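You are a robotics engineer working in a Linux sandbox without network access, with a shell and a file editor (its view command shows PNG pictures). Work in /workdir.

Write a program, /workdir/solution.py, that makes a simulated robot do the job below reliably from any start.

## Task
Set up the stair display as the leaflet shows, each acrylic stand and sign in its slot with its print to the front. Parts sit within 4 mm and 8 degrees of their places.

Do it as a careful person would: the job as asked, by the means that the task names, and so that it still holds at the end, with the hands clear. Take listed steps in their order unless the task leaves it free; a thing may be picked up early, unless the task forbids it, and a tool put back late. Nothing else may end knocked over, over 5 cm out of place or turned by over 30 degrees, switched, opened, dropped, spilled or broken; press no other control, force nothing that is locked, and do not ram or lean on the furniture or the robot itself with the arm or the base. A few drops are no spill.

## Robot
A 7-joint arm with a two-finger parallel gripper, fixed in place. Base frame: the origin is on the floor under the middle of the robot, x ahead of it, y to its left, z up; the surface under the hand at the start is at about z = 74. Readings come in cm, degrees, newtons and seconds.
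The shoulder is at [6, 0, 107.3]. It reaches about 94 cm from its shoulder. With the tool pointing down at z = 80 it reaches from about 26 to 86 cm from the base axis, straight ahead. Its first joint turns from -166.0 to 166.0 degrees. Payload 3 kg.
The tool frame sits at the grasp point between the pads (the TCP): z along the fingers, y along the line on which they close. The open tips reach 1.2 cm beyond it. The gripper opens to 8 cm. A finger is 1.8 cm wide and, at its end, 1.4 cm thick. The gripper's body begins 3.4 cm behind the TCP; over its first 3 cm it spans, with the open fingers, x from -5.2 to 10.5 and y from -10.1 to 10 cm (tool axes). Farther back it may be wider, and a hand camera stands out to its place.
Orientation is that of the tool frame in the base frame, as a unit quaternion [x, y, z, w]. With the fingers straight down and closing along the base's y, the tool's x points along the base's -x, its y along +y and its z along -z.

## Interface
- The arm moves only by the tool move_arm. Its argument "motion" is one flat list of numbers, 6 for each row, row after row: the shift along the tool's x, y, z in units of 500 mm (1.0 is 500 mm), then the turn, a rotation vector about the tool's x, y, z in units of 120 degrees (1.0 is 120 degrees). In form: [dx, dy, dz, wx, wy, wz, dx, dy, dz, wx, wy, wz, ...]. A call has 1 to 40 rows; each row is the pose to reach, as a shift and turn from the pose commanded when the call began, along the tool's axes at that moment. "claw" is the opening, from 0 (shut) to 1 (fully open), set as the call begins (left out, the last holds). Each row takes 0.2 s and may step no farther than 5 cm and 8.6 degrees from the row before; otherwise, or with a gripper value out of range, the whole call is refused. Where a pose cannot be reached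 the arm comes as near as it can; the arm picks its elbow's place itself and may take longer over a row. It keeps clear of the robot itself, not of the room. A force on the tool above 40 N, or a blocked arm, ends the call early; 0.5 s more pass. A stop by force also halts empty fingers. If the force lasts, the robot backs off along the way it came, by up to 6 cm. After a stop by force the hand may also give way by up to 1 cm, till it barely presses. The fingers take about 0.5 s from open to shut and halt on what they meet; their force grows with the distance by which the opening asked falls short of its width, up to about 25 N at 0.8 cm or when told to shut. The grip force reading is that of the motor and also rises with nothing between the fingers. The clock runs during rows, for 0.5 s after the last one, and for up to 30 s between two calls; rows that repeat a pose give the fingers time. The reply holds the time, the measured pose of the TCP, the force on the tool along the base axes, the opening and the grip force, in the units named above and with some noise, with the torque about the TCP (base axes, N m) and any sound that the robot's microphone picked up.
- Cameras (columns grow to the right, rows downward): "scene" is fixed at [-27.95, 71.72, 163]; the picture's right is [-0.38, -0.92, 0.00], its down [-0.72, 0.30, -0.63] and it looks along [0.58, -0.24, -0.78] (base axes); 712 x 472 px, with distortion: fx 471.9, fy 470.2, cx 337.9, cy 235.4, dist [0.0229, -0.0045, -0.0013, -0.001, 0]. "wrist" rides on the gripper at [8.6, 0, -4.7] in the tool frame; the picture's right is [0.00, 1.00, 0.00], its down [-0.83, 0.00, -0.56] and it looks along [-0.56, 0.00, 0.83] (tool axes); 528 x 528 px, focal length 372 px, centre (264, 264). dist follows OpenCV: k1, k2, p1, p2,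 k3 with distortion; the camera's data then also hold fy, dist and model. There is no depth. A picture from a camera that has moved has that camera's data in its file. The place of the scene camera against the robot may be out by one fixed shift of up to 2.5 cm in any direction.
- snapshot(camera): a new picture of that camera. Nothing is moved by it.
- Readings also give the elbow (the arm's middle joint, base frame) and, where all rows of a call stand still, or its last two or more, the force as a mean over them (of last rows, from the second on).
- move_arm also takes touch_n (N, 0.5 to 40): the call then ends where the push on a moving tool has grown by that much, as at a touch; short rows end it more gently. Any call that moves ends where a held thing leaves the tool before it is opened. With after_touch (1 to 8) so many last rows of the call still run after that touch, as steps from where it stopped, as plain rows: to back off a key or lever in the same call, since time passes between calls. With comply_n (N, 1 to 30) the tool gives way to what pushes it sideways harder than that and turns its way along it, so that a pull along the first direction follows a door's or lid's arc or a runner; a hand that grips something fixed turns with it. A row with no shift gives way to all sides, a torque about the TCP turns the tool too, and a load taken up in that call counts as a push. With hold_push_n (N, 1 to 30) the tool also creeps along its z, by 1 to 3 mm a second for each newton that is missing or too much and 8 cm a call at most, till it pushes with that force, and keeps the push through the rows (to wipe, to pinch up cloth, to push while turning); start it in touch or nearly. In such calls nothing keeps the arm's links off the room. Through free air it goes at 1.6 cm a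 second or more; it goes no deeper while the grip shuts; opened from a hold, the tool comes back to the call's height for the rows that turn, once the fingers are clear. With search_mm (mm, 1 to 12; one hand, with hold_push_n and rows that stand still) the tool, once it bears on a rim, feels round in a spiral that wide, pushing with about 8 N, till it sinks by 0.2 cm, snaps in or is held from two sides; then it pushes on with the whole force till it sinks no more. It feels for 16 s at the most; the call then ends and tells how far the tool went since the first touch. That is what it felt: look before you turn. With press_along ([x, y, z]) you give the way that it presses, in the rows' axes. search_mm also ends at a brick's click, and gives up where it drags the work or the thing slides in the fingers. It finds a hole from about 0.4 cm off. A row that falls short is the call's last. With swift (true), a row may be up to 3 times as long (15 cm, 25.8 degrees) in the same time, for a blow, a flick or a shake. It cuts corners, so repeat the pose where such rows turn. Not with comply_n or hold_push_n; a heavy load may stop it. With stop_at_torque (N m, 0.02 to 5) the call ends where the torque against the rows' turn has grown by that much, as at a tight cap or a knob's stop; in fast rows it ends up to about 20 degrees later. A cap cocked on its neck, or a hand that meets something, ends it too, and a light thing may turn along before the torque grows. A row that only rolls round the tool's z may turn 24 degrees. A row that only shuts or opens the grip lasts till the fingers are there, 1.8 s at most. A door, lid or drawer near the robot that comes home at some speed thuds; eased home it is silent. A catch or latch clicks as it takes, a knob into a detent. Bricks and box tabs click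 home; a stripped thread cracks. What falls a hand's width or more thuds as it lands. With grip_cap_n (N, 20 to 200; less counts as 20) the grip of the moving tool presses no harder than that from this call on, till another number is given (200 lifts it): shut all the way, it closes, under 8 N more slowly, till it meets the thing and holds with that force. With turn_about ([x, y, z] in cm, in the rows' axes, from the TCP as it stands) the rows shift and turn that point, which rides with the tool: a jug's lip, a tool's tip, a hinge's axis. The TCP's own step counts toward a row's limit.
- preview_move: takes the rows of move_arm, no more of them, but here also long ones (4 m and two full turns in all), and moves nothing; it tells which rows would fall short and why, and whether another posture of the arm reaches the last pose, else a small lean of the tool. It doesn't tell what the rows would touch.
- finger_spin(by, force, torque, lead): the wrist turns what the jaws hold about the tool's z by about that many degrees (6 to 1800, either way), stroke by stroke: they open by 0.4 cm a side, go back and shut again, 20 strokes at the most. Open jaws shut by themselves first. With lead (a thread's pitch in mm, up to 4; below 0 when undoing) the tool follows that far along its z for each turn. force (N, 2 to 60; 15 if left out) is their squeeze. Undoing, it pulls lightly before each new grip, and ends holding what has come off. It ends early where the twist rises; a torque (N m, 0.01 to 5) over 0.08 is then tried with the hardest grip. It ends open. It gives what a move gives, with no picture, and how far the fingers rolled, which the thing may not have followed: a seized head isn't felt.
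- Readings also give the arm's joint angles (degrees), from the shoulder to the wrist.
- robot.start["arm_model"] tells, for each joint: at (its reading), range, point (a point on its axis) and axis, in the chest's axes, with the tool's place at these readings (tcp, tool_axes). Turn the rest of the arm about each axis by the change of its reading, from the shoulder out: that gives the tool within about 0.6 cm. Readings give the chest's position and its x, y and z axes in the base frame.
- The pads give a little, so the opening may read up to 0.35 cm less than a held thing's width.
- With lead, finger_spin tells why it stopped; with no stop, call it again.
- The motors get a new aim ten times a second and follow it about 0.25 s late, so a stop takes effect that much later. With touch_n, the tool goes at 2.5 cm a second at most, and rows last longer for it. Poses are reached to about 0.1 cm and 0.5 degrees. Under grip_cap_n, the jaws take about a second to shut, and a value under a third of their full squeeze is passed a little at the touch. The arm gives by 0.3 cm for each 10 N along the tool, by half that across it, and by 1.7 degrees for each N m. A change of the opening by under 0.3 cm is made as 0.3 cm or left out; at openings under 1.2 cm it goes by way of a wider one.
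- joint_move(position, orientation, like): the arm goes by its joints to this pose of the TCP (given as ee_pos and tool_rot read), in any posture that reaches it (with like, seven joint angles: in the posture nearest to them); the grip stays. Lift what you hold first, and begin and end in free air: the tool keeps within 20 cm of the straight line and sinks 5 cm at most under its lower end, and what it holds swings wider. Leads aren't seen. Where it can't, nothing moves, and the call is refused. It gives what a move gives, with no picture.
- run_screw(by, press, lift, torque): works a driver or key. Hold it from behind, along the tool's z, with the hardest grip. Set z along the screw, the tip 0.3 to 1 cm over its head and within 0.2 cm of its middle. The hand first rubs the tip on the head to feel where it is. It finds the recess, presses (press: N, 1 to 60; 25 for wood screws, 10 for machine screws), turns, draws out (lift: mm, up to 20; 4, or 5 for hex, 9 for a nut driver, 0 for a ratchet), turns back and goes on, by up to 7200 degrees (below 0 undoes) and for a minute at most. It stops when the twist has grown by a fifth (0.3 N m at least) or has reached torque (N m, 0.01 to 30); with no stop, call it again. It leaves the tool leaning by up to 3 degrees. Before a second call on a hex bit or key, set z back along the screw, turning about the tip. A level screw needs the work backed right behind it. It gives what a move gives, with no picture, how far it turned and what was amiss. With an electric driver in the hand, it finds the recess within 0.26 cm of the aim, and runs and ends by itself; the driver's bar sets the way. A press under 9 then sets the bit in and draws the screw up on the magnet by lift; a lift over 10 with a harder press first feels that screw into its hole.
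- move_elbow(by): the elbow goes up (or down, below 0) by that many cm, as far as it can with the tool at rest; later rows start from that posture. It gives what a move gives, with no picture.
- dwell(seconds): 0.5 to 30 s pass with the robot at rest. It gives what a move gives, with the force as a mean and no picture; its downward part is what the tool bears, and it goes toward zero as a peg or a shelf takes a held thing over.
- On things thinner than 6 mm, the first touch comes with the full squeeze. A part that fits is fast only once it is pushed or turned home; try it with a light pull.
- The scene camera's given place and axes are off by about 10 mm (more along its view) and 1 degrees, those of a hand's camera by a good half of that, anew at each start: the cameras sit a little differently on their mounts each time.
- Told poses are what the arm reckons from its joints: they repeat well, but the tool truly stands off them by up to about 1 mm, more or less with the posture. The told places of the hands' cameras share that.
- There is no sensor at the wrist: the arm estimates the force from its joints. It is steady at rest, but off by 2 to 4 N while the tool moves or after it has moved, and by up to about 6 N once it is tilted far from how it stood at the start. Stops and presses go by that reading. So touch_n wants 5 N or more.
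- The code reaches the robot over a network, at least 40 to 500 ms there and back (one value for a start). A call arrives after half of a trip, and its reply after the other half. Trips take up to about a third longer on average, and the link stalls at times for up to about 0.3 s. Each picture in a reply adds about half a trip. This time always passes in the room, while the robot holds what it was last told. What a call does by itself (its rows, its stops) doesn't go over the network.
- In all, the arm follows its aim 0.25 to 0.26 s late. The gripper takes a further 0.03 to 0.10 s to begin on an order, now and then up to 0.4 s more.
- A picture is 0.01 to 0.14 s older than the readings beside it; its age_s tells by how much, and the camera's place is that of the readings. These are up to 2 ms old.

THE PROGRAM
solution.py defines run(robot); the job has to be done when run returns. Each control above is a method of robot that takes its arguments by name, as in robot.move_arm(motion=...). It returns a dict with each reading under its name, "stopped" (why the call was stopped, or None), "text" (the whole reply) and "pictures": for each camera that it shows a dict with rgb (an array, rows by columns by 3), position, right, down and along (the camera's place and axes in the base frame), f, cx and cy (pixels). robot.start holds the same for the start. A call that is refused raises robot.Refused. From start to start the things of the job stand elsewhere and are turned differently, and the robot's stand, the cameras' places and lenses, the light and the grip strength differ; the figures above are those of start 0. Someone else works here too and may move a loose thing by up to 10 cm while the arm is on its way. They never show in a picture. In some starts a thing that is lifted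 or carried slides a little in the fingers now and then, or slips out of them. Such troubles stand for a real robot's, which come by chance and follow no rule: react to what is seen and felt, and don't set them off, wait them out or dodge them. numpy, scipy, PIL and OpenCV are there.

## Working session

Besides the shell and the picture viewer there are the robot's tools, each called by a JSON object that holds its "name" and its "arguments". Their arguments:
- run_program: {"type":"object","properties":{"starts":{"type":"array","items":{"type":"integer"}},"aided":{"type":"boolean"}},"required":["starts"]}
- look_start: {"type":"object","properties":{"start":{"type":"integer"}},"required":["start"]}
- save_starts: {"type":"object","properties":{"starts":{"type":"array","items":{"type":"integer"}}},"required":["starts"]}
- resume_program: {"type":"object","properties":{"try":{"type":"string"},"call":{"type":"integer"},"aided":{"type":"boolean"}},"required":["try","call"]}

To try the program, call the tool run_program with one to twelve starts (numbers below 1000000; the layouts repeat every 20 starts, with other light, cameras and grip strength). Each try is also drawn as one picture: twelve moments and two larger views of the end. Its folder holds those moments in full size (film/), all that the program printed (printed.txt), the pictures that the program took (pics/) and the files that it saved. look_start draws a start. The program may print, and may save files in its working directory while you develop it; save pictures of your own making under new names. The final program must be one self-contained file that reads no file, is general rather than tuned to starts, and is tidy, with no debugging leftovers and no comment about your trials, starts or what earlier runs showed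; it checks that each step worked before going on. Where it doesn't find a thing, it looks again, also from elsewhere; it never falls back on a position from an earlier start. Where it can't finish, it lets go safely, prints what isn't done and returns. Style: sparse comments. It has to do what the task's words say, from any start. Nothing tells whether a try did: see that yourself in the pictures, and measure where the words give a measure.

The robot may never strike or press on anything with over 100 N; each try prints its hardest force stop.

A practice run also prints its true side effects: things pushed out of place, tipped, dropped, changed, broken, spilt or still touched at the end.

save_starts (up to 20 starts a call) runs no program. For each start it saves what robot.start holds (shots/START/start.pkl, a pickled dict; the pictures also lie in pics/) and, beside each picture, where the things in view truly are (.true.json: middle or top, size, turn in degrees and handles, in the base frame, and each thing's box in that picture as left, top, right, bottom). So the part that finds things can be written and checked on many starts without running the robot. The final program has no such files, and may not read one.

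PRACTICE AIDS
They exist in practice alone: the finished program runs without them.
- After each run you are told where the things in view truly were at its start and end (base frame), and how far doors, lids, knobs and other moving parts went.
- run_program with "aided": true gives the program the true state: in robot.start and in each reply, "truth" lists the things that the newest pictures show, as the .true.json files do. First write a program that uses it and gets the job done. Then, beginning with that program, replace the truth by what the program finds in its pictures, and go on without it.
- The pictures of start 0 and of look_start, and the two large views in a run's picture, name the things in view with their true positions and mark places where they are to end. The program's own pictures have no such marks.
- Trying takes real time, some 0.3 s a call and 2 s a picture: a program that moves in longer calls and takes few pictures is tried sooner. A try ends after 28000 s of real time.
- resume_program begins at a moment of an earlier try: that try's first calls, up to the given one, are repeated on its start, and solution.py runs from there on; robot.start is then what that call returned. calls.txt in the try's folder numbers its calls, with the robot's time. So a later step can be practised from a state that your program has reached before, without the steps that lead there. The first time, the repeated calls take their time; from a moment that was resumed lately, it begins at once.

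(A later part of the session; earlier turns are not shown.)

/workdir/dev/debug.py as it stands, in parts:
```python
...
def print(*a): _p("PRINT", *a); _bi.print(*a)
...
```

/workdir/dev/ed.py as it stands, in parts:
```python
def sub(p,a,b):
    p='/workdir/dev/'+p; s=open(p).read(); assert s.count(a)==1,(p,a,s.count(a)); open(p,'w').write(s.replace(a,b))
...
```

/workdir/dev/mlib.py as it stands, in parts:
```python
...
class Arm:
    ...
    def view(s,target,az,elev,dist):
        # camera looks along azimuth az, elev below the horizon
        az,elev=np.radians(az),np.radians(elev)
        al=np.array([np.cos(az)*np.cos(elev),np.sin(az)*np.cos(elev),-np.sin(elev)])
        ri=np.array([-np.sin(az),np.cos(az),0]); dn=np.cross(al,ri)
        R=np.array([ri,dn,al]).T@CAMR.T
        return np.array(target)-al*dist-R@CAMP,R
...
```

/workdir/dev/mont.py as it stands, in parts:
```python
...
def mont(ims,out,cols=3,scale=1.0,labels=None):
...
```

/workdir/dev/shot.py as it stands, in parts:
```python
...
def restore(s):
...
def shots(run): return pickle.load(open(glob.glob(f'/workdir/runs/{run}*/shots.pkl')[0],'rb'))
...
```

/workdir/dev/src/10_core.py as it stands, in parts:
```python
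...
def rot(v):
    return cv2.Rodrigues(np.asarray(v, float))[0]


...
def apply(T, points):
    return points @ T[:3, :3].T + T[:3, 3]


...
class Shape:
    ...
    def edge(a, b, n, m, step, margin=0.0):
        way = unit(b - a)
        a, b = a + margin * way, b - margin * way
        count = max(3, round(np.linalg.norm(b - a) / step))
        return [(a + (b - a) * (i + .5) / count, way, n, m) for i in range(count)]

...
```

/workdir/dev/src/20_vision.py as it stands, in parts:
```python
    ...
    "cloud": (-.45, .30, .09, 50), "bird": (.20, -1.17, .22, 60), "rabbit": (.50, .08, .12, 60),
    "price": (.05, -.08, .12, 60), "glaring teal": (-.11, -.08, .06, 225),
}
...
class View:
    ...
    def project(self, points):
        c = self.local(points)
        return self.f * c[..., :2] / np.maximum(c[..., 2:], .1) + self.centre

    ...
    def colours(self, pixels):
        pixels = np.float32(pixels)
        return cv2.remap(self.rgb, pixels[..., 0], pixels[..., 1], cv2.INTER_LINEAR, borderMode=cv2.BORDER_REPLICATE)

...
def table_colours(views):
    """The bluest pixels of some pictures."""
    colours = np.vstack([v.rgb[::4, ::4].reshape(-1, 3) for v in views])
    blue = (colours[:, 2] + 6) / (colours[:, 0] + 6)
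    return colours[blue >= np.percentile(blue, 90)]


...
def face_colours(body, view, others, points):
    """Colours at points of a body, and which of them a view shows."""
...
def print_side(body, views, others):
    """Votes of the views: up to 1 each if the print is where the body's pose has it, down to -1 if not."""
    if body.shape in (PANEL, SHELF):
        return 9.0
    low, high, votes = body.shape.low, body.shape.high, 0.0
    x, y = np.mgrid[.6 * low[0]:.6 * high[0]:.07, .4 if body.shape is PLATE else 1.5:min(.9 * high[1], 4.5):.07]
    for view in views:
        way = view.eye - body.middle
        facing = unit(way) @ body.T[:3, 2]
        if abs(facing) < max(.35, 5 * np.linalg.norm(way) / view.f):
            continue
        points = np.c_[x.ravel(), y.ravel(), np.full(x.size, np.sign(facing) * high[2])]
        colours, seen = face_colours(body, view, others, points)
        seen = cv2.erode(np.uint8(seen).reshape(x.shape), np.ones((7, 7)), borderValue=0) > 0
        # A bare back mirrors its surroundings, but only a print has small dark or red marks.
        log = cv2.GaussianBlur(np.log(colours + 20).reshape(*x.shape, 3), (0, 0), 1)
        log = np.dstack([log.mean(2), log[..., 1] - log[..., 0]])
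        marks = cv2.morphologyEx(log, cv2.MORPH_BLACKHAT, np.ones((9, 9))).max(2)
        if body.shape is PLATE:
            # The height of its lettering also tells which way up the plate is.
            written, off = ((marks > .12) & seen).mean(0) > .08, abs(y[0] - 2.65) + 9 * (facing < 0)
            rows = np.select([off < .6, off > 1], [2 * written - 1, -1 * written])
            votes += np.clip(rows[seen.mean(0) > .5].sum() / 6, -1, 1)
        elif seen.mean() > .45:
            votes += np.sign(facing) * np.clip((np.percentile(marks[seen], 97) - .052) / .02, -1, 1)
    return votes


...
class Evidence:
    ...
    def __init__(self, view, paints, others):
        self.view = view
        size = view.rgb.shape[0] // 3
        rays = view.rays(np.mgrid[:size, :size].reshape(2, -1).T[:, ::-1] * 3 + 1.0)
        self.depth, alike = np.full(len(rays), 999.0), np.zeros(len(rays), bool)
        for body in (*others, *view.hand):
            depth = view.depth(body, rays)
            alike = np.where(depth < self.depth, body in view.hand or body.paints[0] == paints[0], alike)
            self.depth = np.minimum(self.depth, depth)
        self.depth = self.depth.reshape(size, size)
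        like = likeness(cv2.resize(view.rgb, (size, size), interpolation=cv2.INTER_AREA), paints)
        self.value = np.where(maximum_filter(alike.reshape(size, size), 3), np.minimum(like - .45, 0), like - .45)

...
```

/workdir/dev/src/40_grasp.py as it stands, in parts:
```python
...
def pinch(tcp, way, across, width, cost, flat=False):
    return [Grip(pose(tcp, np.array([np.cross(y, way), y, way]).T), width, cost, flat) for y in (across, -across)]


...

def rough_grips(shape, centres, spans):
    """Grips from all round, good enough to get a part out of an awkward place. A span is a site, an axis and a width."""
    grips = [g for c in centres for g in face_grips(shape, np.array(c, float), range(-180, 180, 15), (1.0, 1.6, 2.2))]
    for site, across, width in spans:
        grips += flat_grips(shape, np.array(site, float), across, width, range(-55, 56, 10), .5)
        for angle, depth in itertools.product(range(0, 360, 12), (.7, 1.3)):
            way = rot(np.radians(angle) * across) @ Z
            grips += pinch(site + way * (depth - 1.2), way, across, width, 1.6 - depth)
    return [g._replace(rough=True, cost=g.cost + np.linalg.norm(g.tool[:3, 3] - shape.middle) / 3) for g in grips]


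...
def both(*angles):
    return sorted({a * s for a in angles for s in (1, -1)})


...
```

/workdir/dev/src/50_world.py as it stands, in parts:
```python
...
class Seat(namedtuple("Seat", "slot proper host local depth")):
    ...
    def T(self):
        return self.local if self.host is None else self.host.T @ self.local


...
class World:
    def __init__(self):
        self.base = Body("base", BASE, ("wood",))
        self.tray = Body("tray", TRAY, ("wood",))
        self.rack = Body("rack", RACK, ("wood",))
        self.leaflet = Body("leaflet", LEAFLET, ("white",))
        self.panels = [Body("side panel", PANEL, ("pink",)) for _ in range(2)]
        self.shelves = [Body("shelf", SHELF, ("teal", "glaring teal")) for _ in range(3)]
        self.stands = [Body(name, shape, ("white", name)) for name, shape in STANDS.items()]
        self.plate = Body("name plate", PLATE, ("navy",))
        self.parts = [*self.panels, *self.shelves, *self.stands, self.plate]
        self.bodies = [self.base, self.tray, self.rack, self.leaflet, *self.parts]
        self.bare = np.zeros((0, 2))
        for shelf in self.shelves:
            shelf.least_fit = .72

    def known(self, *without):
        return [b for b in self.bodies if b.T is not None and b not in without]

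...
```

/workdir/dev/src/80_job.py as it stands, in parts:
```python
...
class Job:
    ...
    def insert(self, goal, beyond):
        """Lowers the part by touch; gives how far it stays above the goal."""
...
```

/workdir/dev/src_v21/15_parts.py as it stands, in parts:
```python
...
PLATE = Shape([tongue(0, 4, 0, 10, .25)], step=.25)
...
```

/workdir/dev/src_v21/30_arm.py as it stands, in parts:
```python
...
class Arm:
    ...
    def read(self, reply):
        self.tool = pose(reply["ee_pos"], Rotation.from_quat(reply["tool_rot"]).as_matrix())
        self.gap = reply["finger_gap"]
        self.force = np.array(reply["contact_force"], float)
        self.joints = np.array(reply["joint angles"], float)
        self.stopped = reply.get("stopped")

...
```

View /workdir/v/a.png

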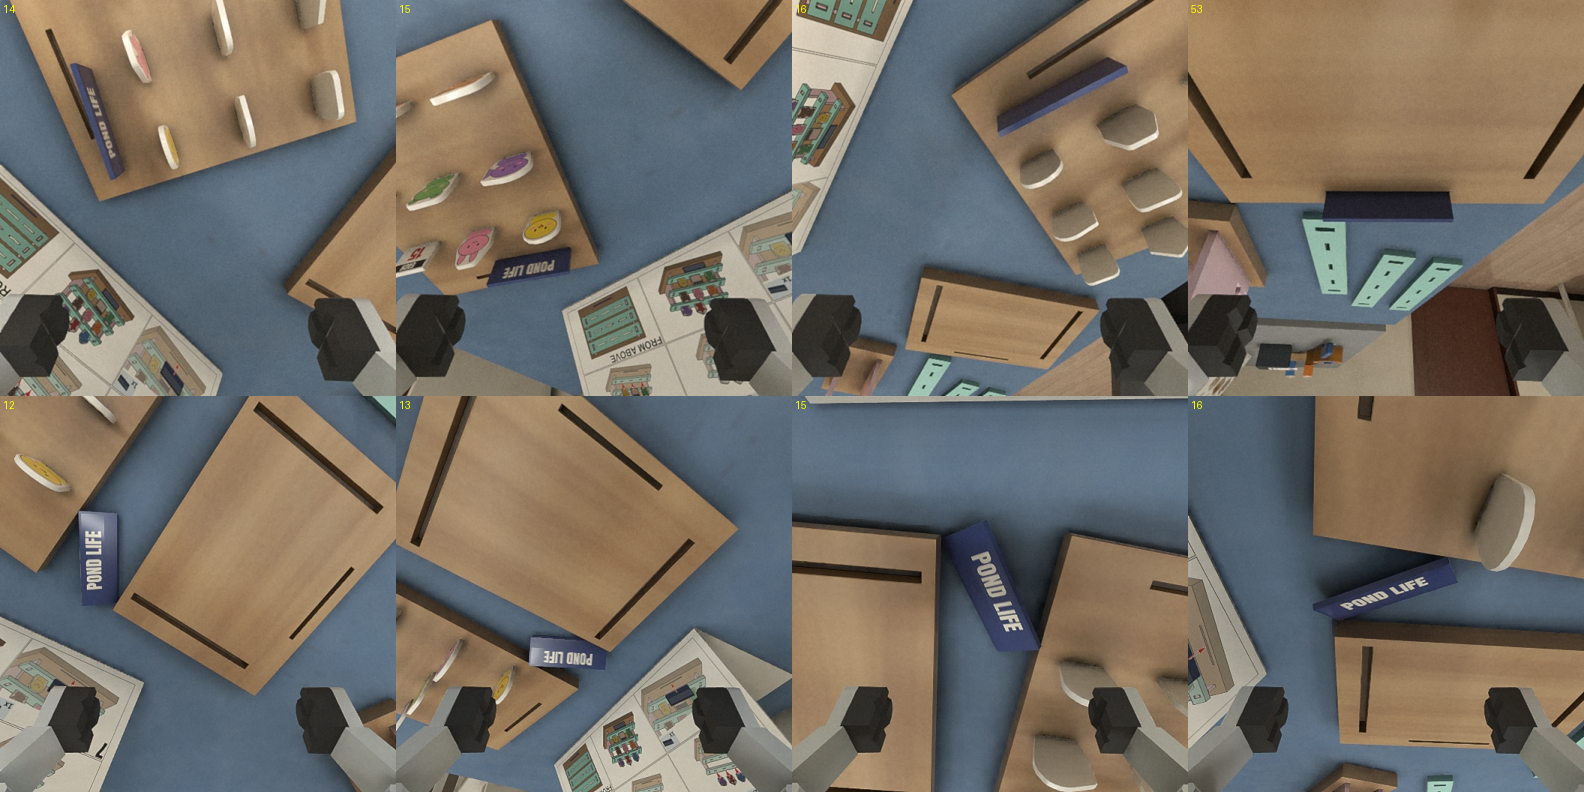

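```bash
cd /workdir; cat > /tmp/e.py <<'EOF'
exec(open('/workdir/dev/shot.py').read())
for run,k,idx in (('030_start748',50,(14,15,16,17,18,19)),('027_start734',101,(69,70,71,73,74))):
  S=shots(run); p=restore(S[k-1])[1].plate
  for i in idx:
    v,w=restore(S[i-1]); c=np.sign((v.eye-p.middle)@p.T[:3,2])
    pts=np.array([(x,y,.25*c) for x in (-4.4,-4,-3.6,3.6,4,4.4) for y in np.arange(1.5,3.6,.3)])
    col,seen=face_colours(p,v,w.known(),pts); m=np.median(col,0); l=np.log(m+6); t=np.log(np.median(table_colours([v]),0)+6)
    print(i,m.round(),(l-l[1])[[0,2]].round(2),(t-t[1])[[0,2]].round(2),np.exp(t).round())
S=shots('030_start748'); ims=[]
for i in (53,54,55):
    v,w=restore(S[i-1]); y,x=np.mgrid[4.2:-.2:-.02,-5.2:5.2:.02]; c=np.sign((v.eye-w.plate.middle)@w.plate.T[:3,2])
    ims.append(np.uint8(np.clip(2*v.colours(v.project(apply(w.plate.T,np.dstack([x,y,x*0+.25*c])))),0,255)))
mont(ims,'/workdir/v/ev.png',3,1,list(range(3)))
EOF
python3 /tmp/e.py
```

```text
14 [74. 63. 69.] [0.15 0.08] [-0.18  0.13] [ 91. 108. 124.]
15 [40. 40. 55.] [0.02 0.3 ] [-0.18  0.13] [ 91. 108. 124.]
16 [56. 48. 53.] [0.14 0.09] [-0.17  0.12] [ 97. 115. 130.]
17 [74. 62. 65.] [0.16 0.04] [-0.17  0.13] [ 87. 104. 119.]
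18 [44. 43. 61.] [0.02 0.31] [-0.17  0.14] [ 99. 117. 135.]
19 [70. 60. 69.] [0.14 0.12] [-0.16  0.14] [103. 122. 140.]
69 [77. 65. 63.] [ 0.16 -0.02] [-0.18  0.14] [ 85. 102. 118.]
70 [40. 40. 56.] [0.01 0.31] [-0.18  0.15] [ 86. 103. 119.]
71 [49. 42. 46.] [0.13 0.07] [-0.17  0.14] [ 82.  97. 111.]
73 [41. 41. 58.] [0.   0.31] [-0.19  0.14] [ 87. 105. 121.]
74 [63. 55. 64.] [0.12 0.13] [-0.18  0.14] [ 89. 107. 123.]
```

View /workdir/v/ev.png

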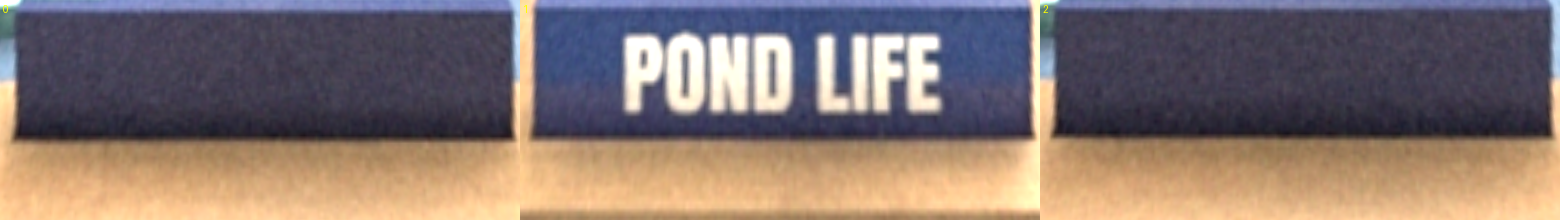

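```bash
cd /workdir; python3 - <<'EOF'
import sys; sys.path.insert(0,'/workdir/dev')
from ed import *
sub('src/20_vision.py','np.ones((9, 9))).max(2)','np.ones((9, 1 if body.shape is PLATE else 9))).max(2)')
sub('src/20_vision.py','"glaring teal": (-.11, -.08, .06, 225),','"glaring teal": (-.11, -.08, .06, 225), "dull navy": (.11, .14, .08, 20),')
sub('src/50_world.py','PLATE, ("navy",))','PLATE, ("navy", "dull navy"))')
sub('src/20_vision.py','''            alike = np.where(depth < self.depth, body in view.hand or body.paints[0] == paints[0], alike)
''','''            pair = {body.paints[0], paints[0]}
            alike = np.where(depth < self.depth, body in view.hand or len(pair) == 1 or pair == {"pink", "navy"}, alike)
''')
sub('src/40_grasp.py','''            grips += pinch(site + way * (depth - 1.2), way, across, width, 1.6 - depth)
''','''            grips += pinch(site + way * (depth - 1.2), way, across, width, 1.6 - depth)
        grips += slanted_grips(shape, np.array(site, float), across, width)
''')
sub('src/40_grasp.py','''def rough_grips(''','''def slanted_grips(shape, site, across, width):
    """Grips across a part that leans, with the fingertips just above its lower edge."""
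    thickness, grips = shape.high[2] - shape.low[2], []
    for side, roll, tilt in itertools.product((1, -1), np.radians(both(8, 16, 24, 30)), both(0, 25)):
        R = rot(roll * np.cross(across, Z))
        way, drop = R @ rot(np.radians(tilt) * across) @ (-side * Z), width * abs(np.sin(roll))
        tips = site - side * R[:, 2] * ((drop + thickness * np.cos(roll)) / 2 - .1 - abs(tilt) / 70)
        if drop < 2.1 and width > 3:
            grips += pinch(tips - 1.2 * way, way, R @ across, width * np.cos(roll) + thickness * abs(np.sin(roll)), 1 + drop)
    return grips


def rough_grips(''')
EOF
cat dev/t32.py | tail -22; python3 dev/t33.py 030 027_start734
```

```text
# plans for parts as found in the logs: python3 dev/t32.py run:pic:name ...
exec(open('/workdir/dev/shot.py').read())
def stuck(a):
    run,i,name=a.split(':'); S=shots(run); k=[j for j,s in enumerate(S) if s['poses'][0] is not None][0]
    V=[restore(dict(s,mount=S[-1]['mount'],balance=S[-1]['balance']))[0] for s in S[:k]]; w0=restore(S[k+6])[1]
    chart=Chart(V,TABLE,(-95,-95),(100,95))
    ground = np.maximum(cv2.blur(chart.of("table"), (5, 5)), maximum_filter(1 - chart.free_of(w0.known()), 9))
    inner = cv2.erode(ground, cv2.getStructuringElement(cv2.MORPH_ELLIPSE, (29, 29)))
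    w=restore(S[min(int(i),len(S)-1)])[1]; w.bare = chart.low + 2 * np.argwhere(inner[::4, ::4] > .4)
    part=[p for p in w.parts if name in p.name and not p.seat and p.T is not None][0]
    return w,part
if sys.argv[0].endswith('t32.py'):
  print([len(g) for g in GRIPS.values()])
  for a in sys.argv[1:]:
    w,part=stuck(a); t=time.time(); print(a,part.middle.round(1),'spots',np.array(w.spots(part)).tolist())
    for st in w.rescues(part,[])[:2]:
        g=GRIPS[part.shape][st.grip]; print('  ',show(st),'back',w.run_up(part,g.tool,g.width),'lean',np.degrees(np.arccos(abs(st.seat.T[2,2]))).round(),st.seat.T[:2,3].round())
    t1=time.time()
    for T,_,m in itertools.islice(w.drags(part),1): print('   drag',T[:3,3].round(1),'tilt',np.degrees(np.arccos(-T[2,2])).round(),m.round(1))
    print('   blockers',[b.name for b in w.blockers(part)])
    print('   time',round(t1-t,1),round(time.time()-t1,1))
027_start734 name plate 68 [0.  0.1 0. ] 0.66 (-147, '-147.0', np.float64(1.0)) 4.7
030_start740 name plate 11 [ 0.  -0.1  0. ] 0.7 (-27, '-27.0', np.float64(1.0)) 4.2
030_start743 name plate 13 [0.  0.  0.1] 0.6 (-117, '-117.0', np.float64(0.0)) 4.1
030_start743 name plate 40 [0. 0. 0.] 0.61 (-93, '-93.0', np.float64(0.0)) 4.5
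030_start745 name plate 13 [-0.1  0.1 -0.1] 0.74 (-52, '-52.0', np.float64(0.0)) 4.6
030_start748 name plate 13 [0.  0.  0.1] 0.74 (-76, '-76.0', np.float64(1.0)) 4.8
030_start751 name plate 11 [ 0.1 -0.   0.1] 0.81 (-29, '-29.0', np.float64(1.0)) 5.5
030_start756 name plate 11 [ 0.  -0.   0.1] 0.53 (-156, '-156.0', np.float64(3.0)) 4.6
```

```bash
cd /workdir && ls && ls dev && wc -l dev/src/* && ls tries 2>/dev/null | tail -20
```

```text
dev
pics
runs
shots
solution.py
start0
v
build.sh
col.py
debug.py
drop.py
drop_plate.py
ed.py
ex1.py
ex2.py
ex3.py
ex4.py
ex5.py
geo1.py
handrect.py
lg.sh
mlib.py
mont.py
ms.py
rect.py
rect2.py
res.py
short.sh
shot.py
src
src_v12
src_v19
src_v20
src_v21
sum.sh
t1.py
t10.py
t11.py
t12.py
t13.py
t14.py
t15.py
t16.py
t17.py
t18.py
t19.py
t2.py
t20.py
t21.py
t22.py
t23.py
t24.py
t25.py
t26.py
t27.py
t28.py
t29.py
t3.py
t30.py
t31.py
t32.py
t33.py
t34.py
t35.py
t4.py
t5.py
t6.py
t7.py
t8.py
t9.py
tv.py
x1.py
zoom.py
   180 dev/src/10_core.py
    54 dev/src/15_parts.py
   414 dev/src/20_vision.py
   124 dev/src/30_arm.py
   175 dev/src/40_grasp.py
   304 dev/src/50_world.py
   120 dev/src/60_hand.py
   271 dev/src/70_find.py
   411 dev/src/80_job.py
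  2053 total
```

```bash
cd /workdir && cat dev/src/10_core.py dev/src/15_parts.py dev/src/30_arm.py
```

```text
"""Sets up the stair display as its leaflet shows. Lengths are in cm, poses are 4x4 matrices."""
import copy
import itertools
from collections import namedtuple

import cv2
import numpy as np
from scipy.ndimage import gaussian_filter1d, maximum_filter, maximum_filter1d
from scipy.optimize import least_squares, linear_sum_assignment
from scipy.spatial import ConvexHull, cKDTree
from scipy.spatial.transform import Rotation

TABLE = 74.0
X, Y, Z = np.eye(3)


# ---------------------------------------------------------------- geometry

def rot(v):
    return cv2.Rodrigues(np.asarray(v, float))[0]


def rotvec(R):
    return Rotation.from_matrix(R[:3, :3]).as_rotvec()


def pose(p=(0, 0, 0), R=np.eye(3)):
    T = np.eye(4)
    T[:3, :3], T[:3, 3] = R, p
    return T


def shift(x, y, z):
    return pose((x, y, z))


def turn(axis, degrees):
    return pose(R=rot(np.radians(degrees) * np.asarray(axis)))


def inv(T):
    return pose(-T[:3, 3] @ T[:3, :3], T[:3, :3].T)


def apply(T, points):
    return points @ T[:3, :3].T + T[:3, 3]


def unit(v):
    return v / np.maximum(np.linalg.norm(v, axis=-1, keepdims=True), 1e-9)


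def apart(A, B):
    """Distance and angle (degrees) between two poses."""
    return np.linalg.norm(A[:3, 3] - B[:3, 3]), np.degrees(np.linalg.norm(rotvec(inv(A) @ B)))


def blend(A, B, t):
    return pose(A[:3, 3] + t * (B[:3, 3] - A[:3, 3]), A[:3, :3] @ rot(t * rotvec(inv(A) @ B)))


def wrap(degrees):
    return (degrees + 180) % 360 - 180


def heading(T):
    return np.degrees(np.arctan2(T[1, 0], T[0, 0]))


def level(T, z):
    return shift(T[0, 3], T[1, 3], z) @ turn(Z, heading(T))


def rectangle(w, h, x=0.0, y=0.0):
    return np.array([(-w, -h), (w, -h), (w, h), (-w, h)]) / 2 + (x, y)


def prism(polygon, half):
    return np.array([(x, y, z) for z in (-half, half) for x, y in polygon])


def box_corners(box):
    return np.array(list(itertools.product(*np.reshape(box, (3, 2)))), float)


def planes_of(corners):
    return np.unique(ConvexHull(corners).equations.round(5), axis=0)


def ray_entry(planes, origin, rays):
    """Where origin + t * ray enters a convex solid; inf for a miss."""
    rate = rays @ planes[:, :3].T
    t = -(planes[:, :3] @ origin + planes[:, 3]) / np.where(abs(rate) < 1e-9, 1e-9, rate)
    enter = np.where(rate <= -1e-9, t, 0).max(1)
    leave = np.where(rate > -1e-9, t, np.inf).min(1)
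    return np.where(enter < leave, enter, np.inf)


class Shape:
    """A union of convex pieces, with points on its edges and faces. Slots open in its top."""

    def __init__(self, pieces, slots=(), step=.3):
        self.pieces = [planes_of(p) for p in pieces]
        self.corners = np.vstack(pieces)
        self.low, self.high = self.corners.min(0), self.corners.max(0)
        self.middle = (self.low + self.high) / 2
        self.radius = np.linalg.norm(self.high - self.low) / 2
        edges, points, faces = [], [self.corners], []
        for k, corners in enumerate(pieces):
            hull = ConvexHull(corners)
            for i, near in enumerate(hull.neighbors):
                a, b, c = corners[hull.simplices[i]]
                points.append(self.spread(a, b, c, 1.6 * step))
                faces.append((a, b, c, hull.equations[i, :3]))
                for j in near[near > i]:
                    n, m = hull.equations[[i, j], :3]
                    if n @ m < .9999:
                        ends = corners[np.intersect1d(hull.simplices[i], hull.simplices[j])]
                        edges += [e for e in self.edge(*ends, n, m, step) if self.distance(e[0][None], k)[0] > .02]
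        self.edges = np.array(edges)
        self.points = np.vstack(points + [self.edges[:, 0]])
        self.points = self.points[np.unique((self.points / (.7 * step)).round(), axis=0, return_index=True)[1]]
        self.skin = self.scatter(np.array(faces), 160)
        rims = [np.c_[s, np.full(4, self.high[2])] for s in slots]
        self.rims = np.reshape([e for r in rims for a, b in zip(r, np.roll(r, -1, 0))
                                for e in self.edge(a, b, Z, np.cross(Z, unit(b - a)), .7 * step, .1)], (-1, 4, 3))

    @staticmethod
    def edge(a, b, n, m, step, margin=0.0):
        way = unit(b - a)
        a, b = a + margin * way, b - margin * way
        count = max(3, round(np.linalg.norm(b - a) / step))
        return [(a + (b - a) * (i + .5) / count, way, n, m) for i in range(count)]

    @staticmethod
    def spread(a, b, c, step):
        n = int(max(np.linalg.norm(b - a), np.linalg.norm(c - a)) / step) + 1
        u, v = np.mgrid[:n + 1, :n + 1].reshape(2, -1, 1) / n
        return (a + u * (b - a) + v * (c - a))[(u + v <= 1)[:, 0]]

    def scatter(self, faces, count):
        """Points spread evenly over the outer faces, with their normals."""
        area = np.cumsum(np.linalg.norm(np.cross(faces[:, 1] - faces[:, 0], faces[:, 2] - faces[:, 0]), axis=1))
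        i = np.arange(count) + .5
        a, b, c, n = faces[np.searchsorted(area, area[-1] * i / count)].transpose(1, 0, 2)
        u, v = np.sqrt(i * .7549 % 1)[:, None], (i * .5698 % 1)[:, None]
        points = a + u * (b - a) + u * v * (c - b)
        return np.stack([points, n], 1)[self.distance(points + .02 * n) > 0]

    def distance(self, points, skip=None):
        found = [(points @ p[:, :3].T + p[:, 3]).max(1) for k, p in enumerate(self.pieces) if k != skip]
        return np.min(found, axis=0) if found else np.full(len(points), np.inf)

    def entry(self, origin, rays):
        return np.min([ray_entry(p, origin, rays) for p in self.pieces], axis=0)


class Body:
    def __init__(self, name, shape, paints, T=None):
        self.name, self.shape, self.paints, self.T = name, shape, paints, T
        self.host = self.seat = self.last = None
        self.doubts, self.least_fit, self.fallen = 0.0, .6, False

    def sit(self, seat):
        self.seat, self.host, self.T = seat, seat.host, seat.T

    @property
    def root(self):
        return self.host.root if self.host else self

    @property
    def middle(self):
        return apply(self.T, self.shape.middle)

    @property
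    def corners(self):
        return apply(self.T, self.shape.corners)

    def at(self, T):
        return Body(self.name, self.shape, self.paints, T)


# ---------------------------------------------------------------- the parts
# Flat parts have x across, y up and z out of the printed face; blocks and shelves have z up.

UPRIGHT = turn(X, 90)


def tongue(x, y0, y1, width, half, taper=.25, bevel=.15):
    """A tab from y0 to its chamfered end at y1."""
    waist = y1 + taper * np.sign(y0 - y1)
    return np.array([(x + sx * (width / 2 - cut), y, sz * (half - cut)) for sx in (-1, 1) for sz in (-1, 1)
                     for y, cut in ((y0, 0), (waist, 0), (y1, bevel))])


def block(w, d, h, slots, step=.5):
    return Shape([box_corners((-w / 2, w / 2, -d / 2, d / 2, -h, 0))], slots, step)


def stand(right, left=None):
    outline = [(1.8, 1), *right, *[(-x, y) for x, y in (left or right)], (-1.8, 1)]
    return Shape([prism(outline, .25), tongue(0, 1, 0, 2, .25)], step=.2)


STEPS = ((-5.2, 3.0), (0.0, 6.6), (5.2, 10.2))
TRAY_SLOTS = [(x, y) for y in (-10.5, -3, 4.5) for x in (-8, 0, 8)]
BASE = block(27, 20, 2.2, [rectangle(.88, 15.7, x, 1.2) for x in (-10.8, 10.8)] + [rectangle(10.09, .55, 0, -8.5)])
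TRAY = block(23, 28, 2.0, [])
RACK = block(20, 10, 2.2, [])
SHELF = block(25.6, 4.4, 1.0, [rectangle(.92, 2.11, x) for x in (-10.8, 10.8)]
              + [rectangle(2.09, .55, x) for x in (-6.4, 0, 6.4)], .4)
PANEL = Shape([tongue(0, 3, 0, 15.6, .4, .3, .2)]
              + [prism(rectangle(5.2, h - 3, x, h / 2 + 1.5), .4) for x, h in STEPS[1:]]
              + [tongue(x - .2, h, h + 1, 2, .4, .3, .2) for x, h in STEPS], step=.35)
PLATE = Shape([tongue(0, 4, 0, 10, .25)], step=.25)
STANDS = {
    "cloud": stand([(2.36, 3.22), (2.24, 3.84), (.97, 5.05), (.3, 5.35)]),
    "star": stand([(2.29, 4.35), (.15, 5.96)]),
    "fish": stand([(2.38, 2.65), (2.36, 4.78), (.16, 5.35)], [(2.28, 3.55), (2.12, 4.33), (1.47, 5.05), (.66, 5.35)]),
    "cat": stand([(2.06, 3.6), (1.79, 5.84), (1.58, 6.0)]),
    "rabbit": stand([(2.07, 3.7), (1.92, 4.16), (1.14, 6.26), (.81, 6.48)]),
    "bear": stand([(2.05, 3.58), (1.98, 5.03), (1.77, 5.47), (1.26, 5.68)]),
    "frog": stand([(2.05, 3.58), (1.98, 5.0), (1.77, 5.45), (1.2, 5.7)]),
    "price": stand([(2.38, 1), (2.38, 5.38)]),
    "bird": stand([(2.06, 3.66), (1.88, 4.43), (1.25, 5.06), (.4, 5.36)]),
}
LEAFLET = Shape([prism(rectangle(42, 29.7, 0, 14.85), .1)], step=.8)

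# The outer side and the end of each fingertip, as the wrist camera sees them with the hand open.
TIPS = Shape([box_corners((-.88, .88, y, y + 1.18, -.3, .99)) for y in (-5.43, 4.25)], step=.08)
TIPS.edges = np.array([e for e in TIPS.edges if e[0, 0] > .87 and (abs(e[0, 1]) > 5.42 or e[0, 2] > .98)])

# The leaflet's rows from the front to the back, each from left to right.
ROWS = (("frog", "price", "bird"), ("cat", "rabbit", "bear"), ("cloud", "star", "fish"))


# ---------------------------------------------------------------- arm

SHOULDER = np.array([6.0, 0.0, 107.3])
DOWN = turn(Y, 180)


def posture(tools):
    """Elbow-up posture for tool poses: shoulder-wrist distance, joints 6 and 7, wrist and elbow."""
    x, y, z = tools[:, :3, 0], tools[:, :3, 1], tools[:, :3, 2]
    flange = tools[:, :3, 3] - 20.7 * z - SHOULDER
    forearm = unit(flange * (1, 1, 0))
    side = np.cross(Z, forearm)
    for _ in range(4):
        out = unit(forearm - z * (forearm * z).sum(1, keepdims=True))
        out *= np.where((np.cross(out, z) * side).sum(1, keepdims=True) < -.8, -1, 1)
        wrist = flange - 8.8 * out
        span = np.linalg.norm(wrist, axis=1)
        level = unit(wrist * (1, 1, 0))
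        rise = np.arcsin(wrist[:, 2] / span)
        bend = np.arccos(np.clip((span ** 2 + 39.28 ** 2 - 32.66 ** 2) / (2 * 39.28 * span), -1, 1))
        pitch = (rise - bend - .212)[:, None]
        forearm = level * np.cos(pitch) + Z * np.sin(pitch)
    q6 = np.degrees(np.arctan2((forearm * out).sum(1), (forearm * z).sum(1)))
    q7 = (np.degrees(np.arctan2((out * y).sum(1), -(out * x).sum(1))) + 225) % 360 - 225
    return span, q6, q7, wrist + SHOULDER, forearm


def strain(tools):
    """How awkward tool poses are for the arm; inf where they are out of reach."""
    span, q6, q7 = posture(tools)[:3]
    spare = np.minimum(q7 + 209, 119 - q7)
    cost = (np.clip(span - 67, 0, None) / 4) ** 2 + (np.clip(25 - spare, 0, None) / 20) ** 2
    cost += (np.clip(30 - q6, 0, None) / 25) ** 2
    return np.where((span < 71.4) & (span > 27) & (spare > 4) & (q6 > 3) & (q6 < 165), cost, np.inf)


def to_polar(T, q7=None):
    """Bearing, radius, height, lean (two angles) and twist of a tool pose."""
    d = T[:3, 3] - SHOULDER
    bearing = np.arctan2(d[1], d[0])
    R = rot(-bearing * Z) @ T[:3, :3] @ DOWN[:3, :3]
    lean = unit(np.cross(Z, R[:, 2])) * np.arccos(np.clip(R[2, 2], -1, 1))
    R = rot(-lean) @ R
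    near = -np.radians(posture(T[None])[2][0] if q7 is None else q7)
    twist = (np.arctan2(R[1, 0], R[0, 0]) - near + np.pi) % (2 * np.pi) - np.pi + near
    return np.array([bearing, np.hypot(d[0], d[1]), T[2, 3], lean[0], lean[1], twist])


def from_polar(c):
    R = rot(c[0] * Z)
    return pose(R @ (c[1], 0, 0) + (SHOULDER[0], SHOULDER[1], c[2]),
                R @ rot((c[3], c[4], 0)) @ rot(c[5] * Z) @ DOWN[:3, :3])


def swing(A, B, q7=None):
    """Closely spaced poses from A to B, round the robot and within the range of its last joint."""
    a, b = to_polar(A, q7), to_polar(B)
    d = abs(b - a)
    n = int(max(d[0] * max(a[1], b[1]) + d[1], d[2], 20 * np.linalg.norm(d[3:]))) + 2
    return [from_polar(a + (b - a) * t) for t in np.linspace(0, 1, n)]


def paced(path, step, sink, angle=7.0):
    """Rows along a path, at most step (sink when going down) and angle apart, easing in and out."""
    cost = [0.0]
    for A, B in zip(path, path[1:]):
        d, w = apart(A, B)
        cost.append(cost[-1] + max(d / step, (A[2, 3] - B[2, 3]) / sink, w / angle, 1e-6))
    n = int(np.ceil(cost[-1] + 1))
    pace = np.ones(n)
    pace[[0, -1]] = .5
    at = np.interp(np.cumsum(pace) / pace.sum() * cost[-1], cost, range(len(path)))
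    return [blend(path[i], path[i + 1], t - i) for t in at for i in [min(int(t), len(path) - 2)]]


class Arm:
    def __init__(self, robot):
        self.robot = robot
        self.read(robot.start)
        self.aim = self.tool.copy()

    def read(self, reply):
        self.tool = pose(reply["ee_pos"], Rotation.from_quat(reply["tool_rot"]).as_matrix())
        self.gap = reply["finger_gap"]
        self.force = np.array(reply["contact_force"], float)
        self.joints = np.array(reply["joint angles"], float)
        self.stopped = reply.get("stopped")

    def rows(self, poses):
        rows, last = [], np.zeros(3)
        for D in inv(self.aim) @ np.array(poses):
            short = np.degrees(rotvec(D))
            last = min((short, short - 360 * unit(short)), key=lambda r: np.linalg.norm(r - last))
            rows += [*D[:3, 3] / 50, *last / 120]
        return [float(v) for v in rows]

    def run(self, poses, gap=None, **options):
        """Goes through the poses; True if the last one was reached."""
        if gap is not None:
            options["claw"] = float(np.clip(gap / 8, 0, 1))
        for i in range(0, len(poses), 40):
            chunk = poses[i:i + 40]
            self.read(self.robot.move_arm(motion=self.rows(chunk), **options))
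            d, w = apart(chunk[-1], self.tool)
            if self.stopped or d > .8 or w > 3:
                self.aim = self.tool.copy()
                return False
            # The commanded pose is never told; the readings scatter round it.
            self.aim = blend(chunk[-1], self.tool, .3 if d < .2 and w < .8 else .9)
        return True

    def grip(self, gap):
        self.run([self.aim] * 3, gap)
        return self.gap

    def can_follow(self, poses):
        picks = np.unique(np.linspace(0, len(poses) - 1, 30).round().astype(int))
        try:
            reply = self.robot.preview_move(motion=self.rows([poses[i] for i in picks]))
        except self.robot.Refused:
            return True
        return "fall short" not in reply["text"]
```

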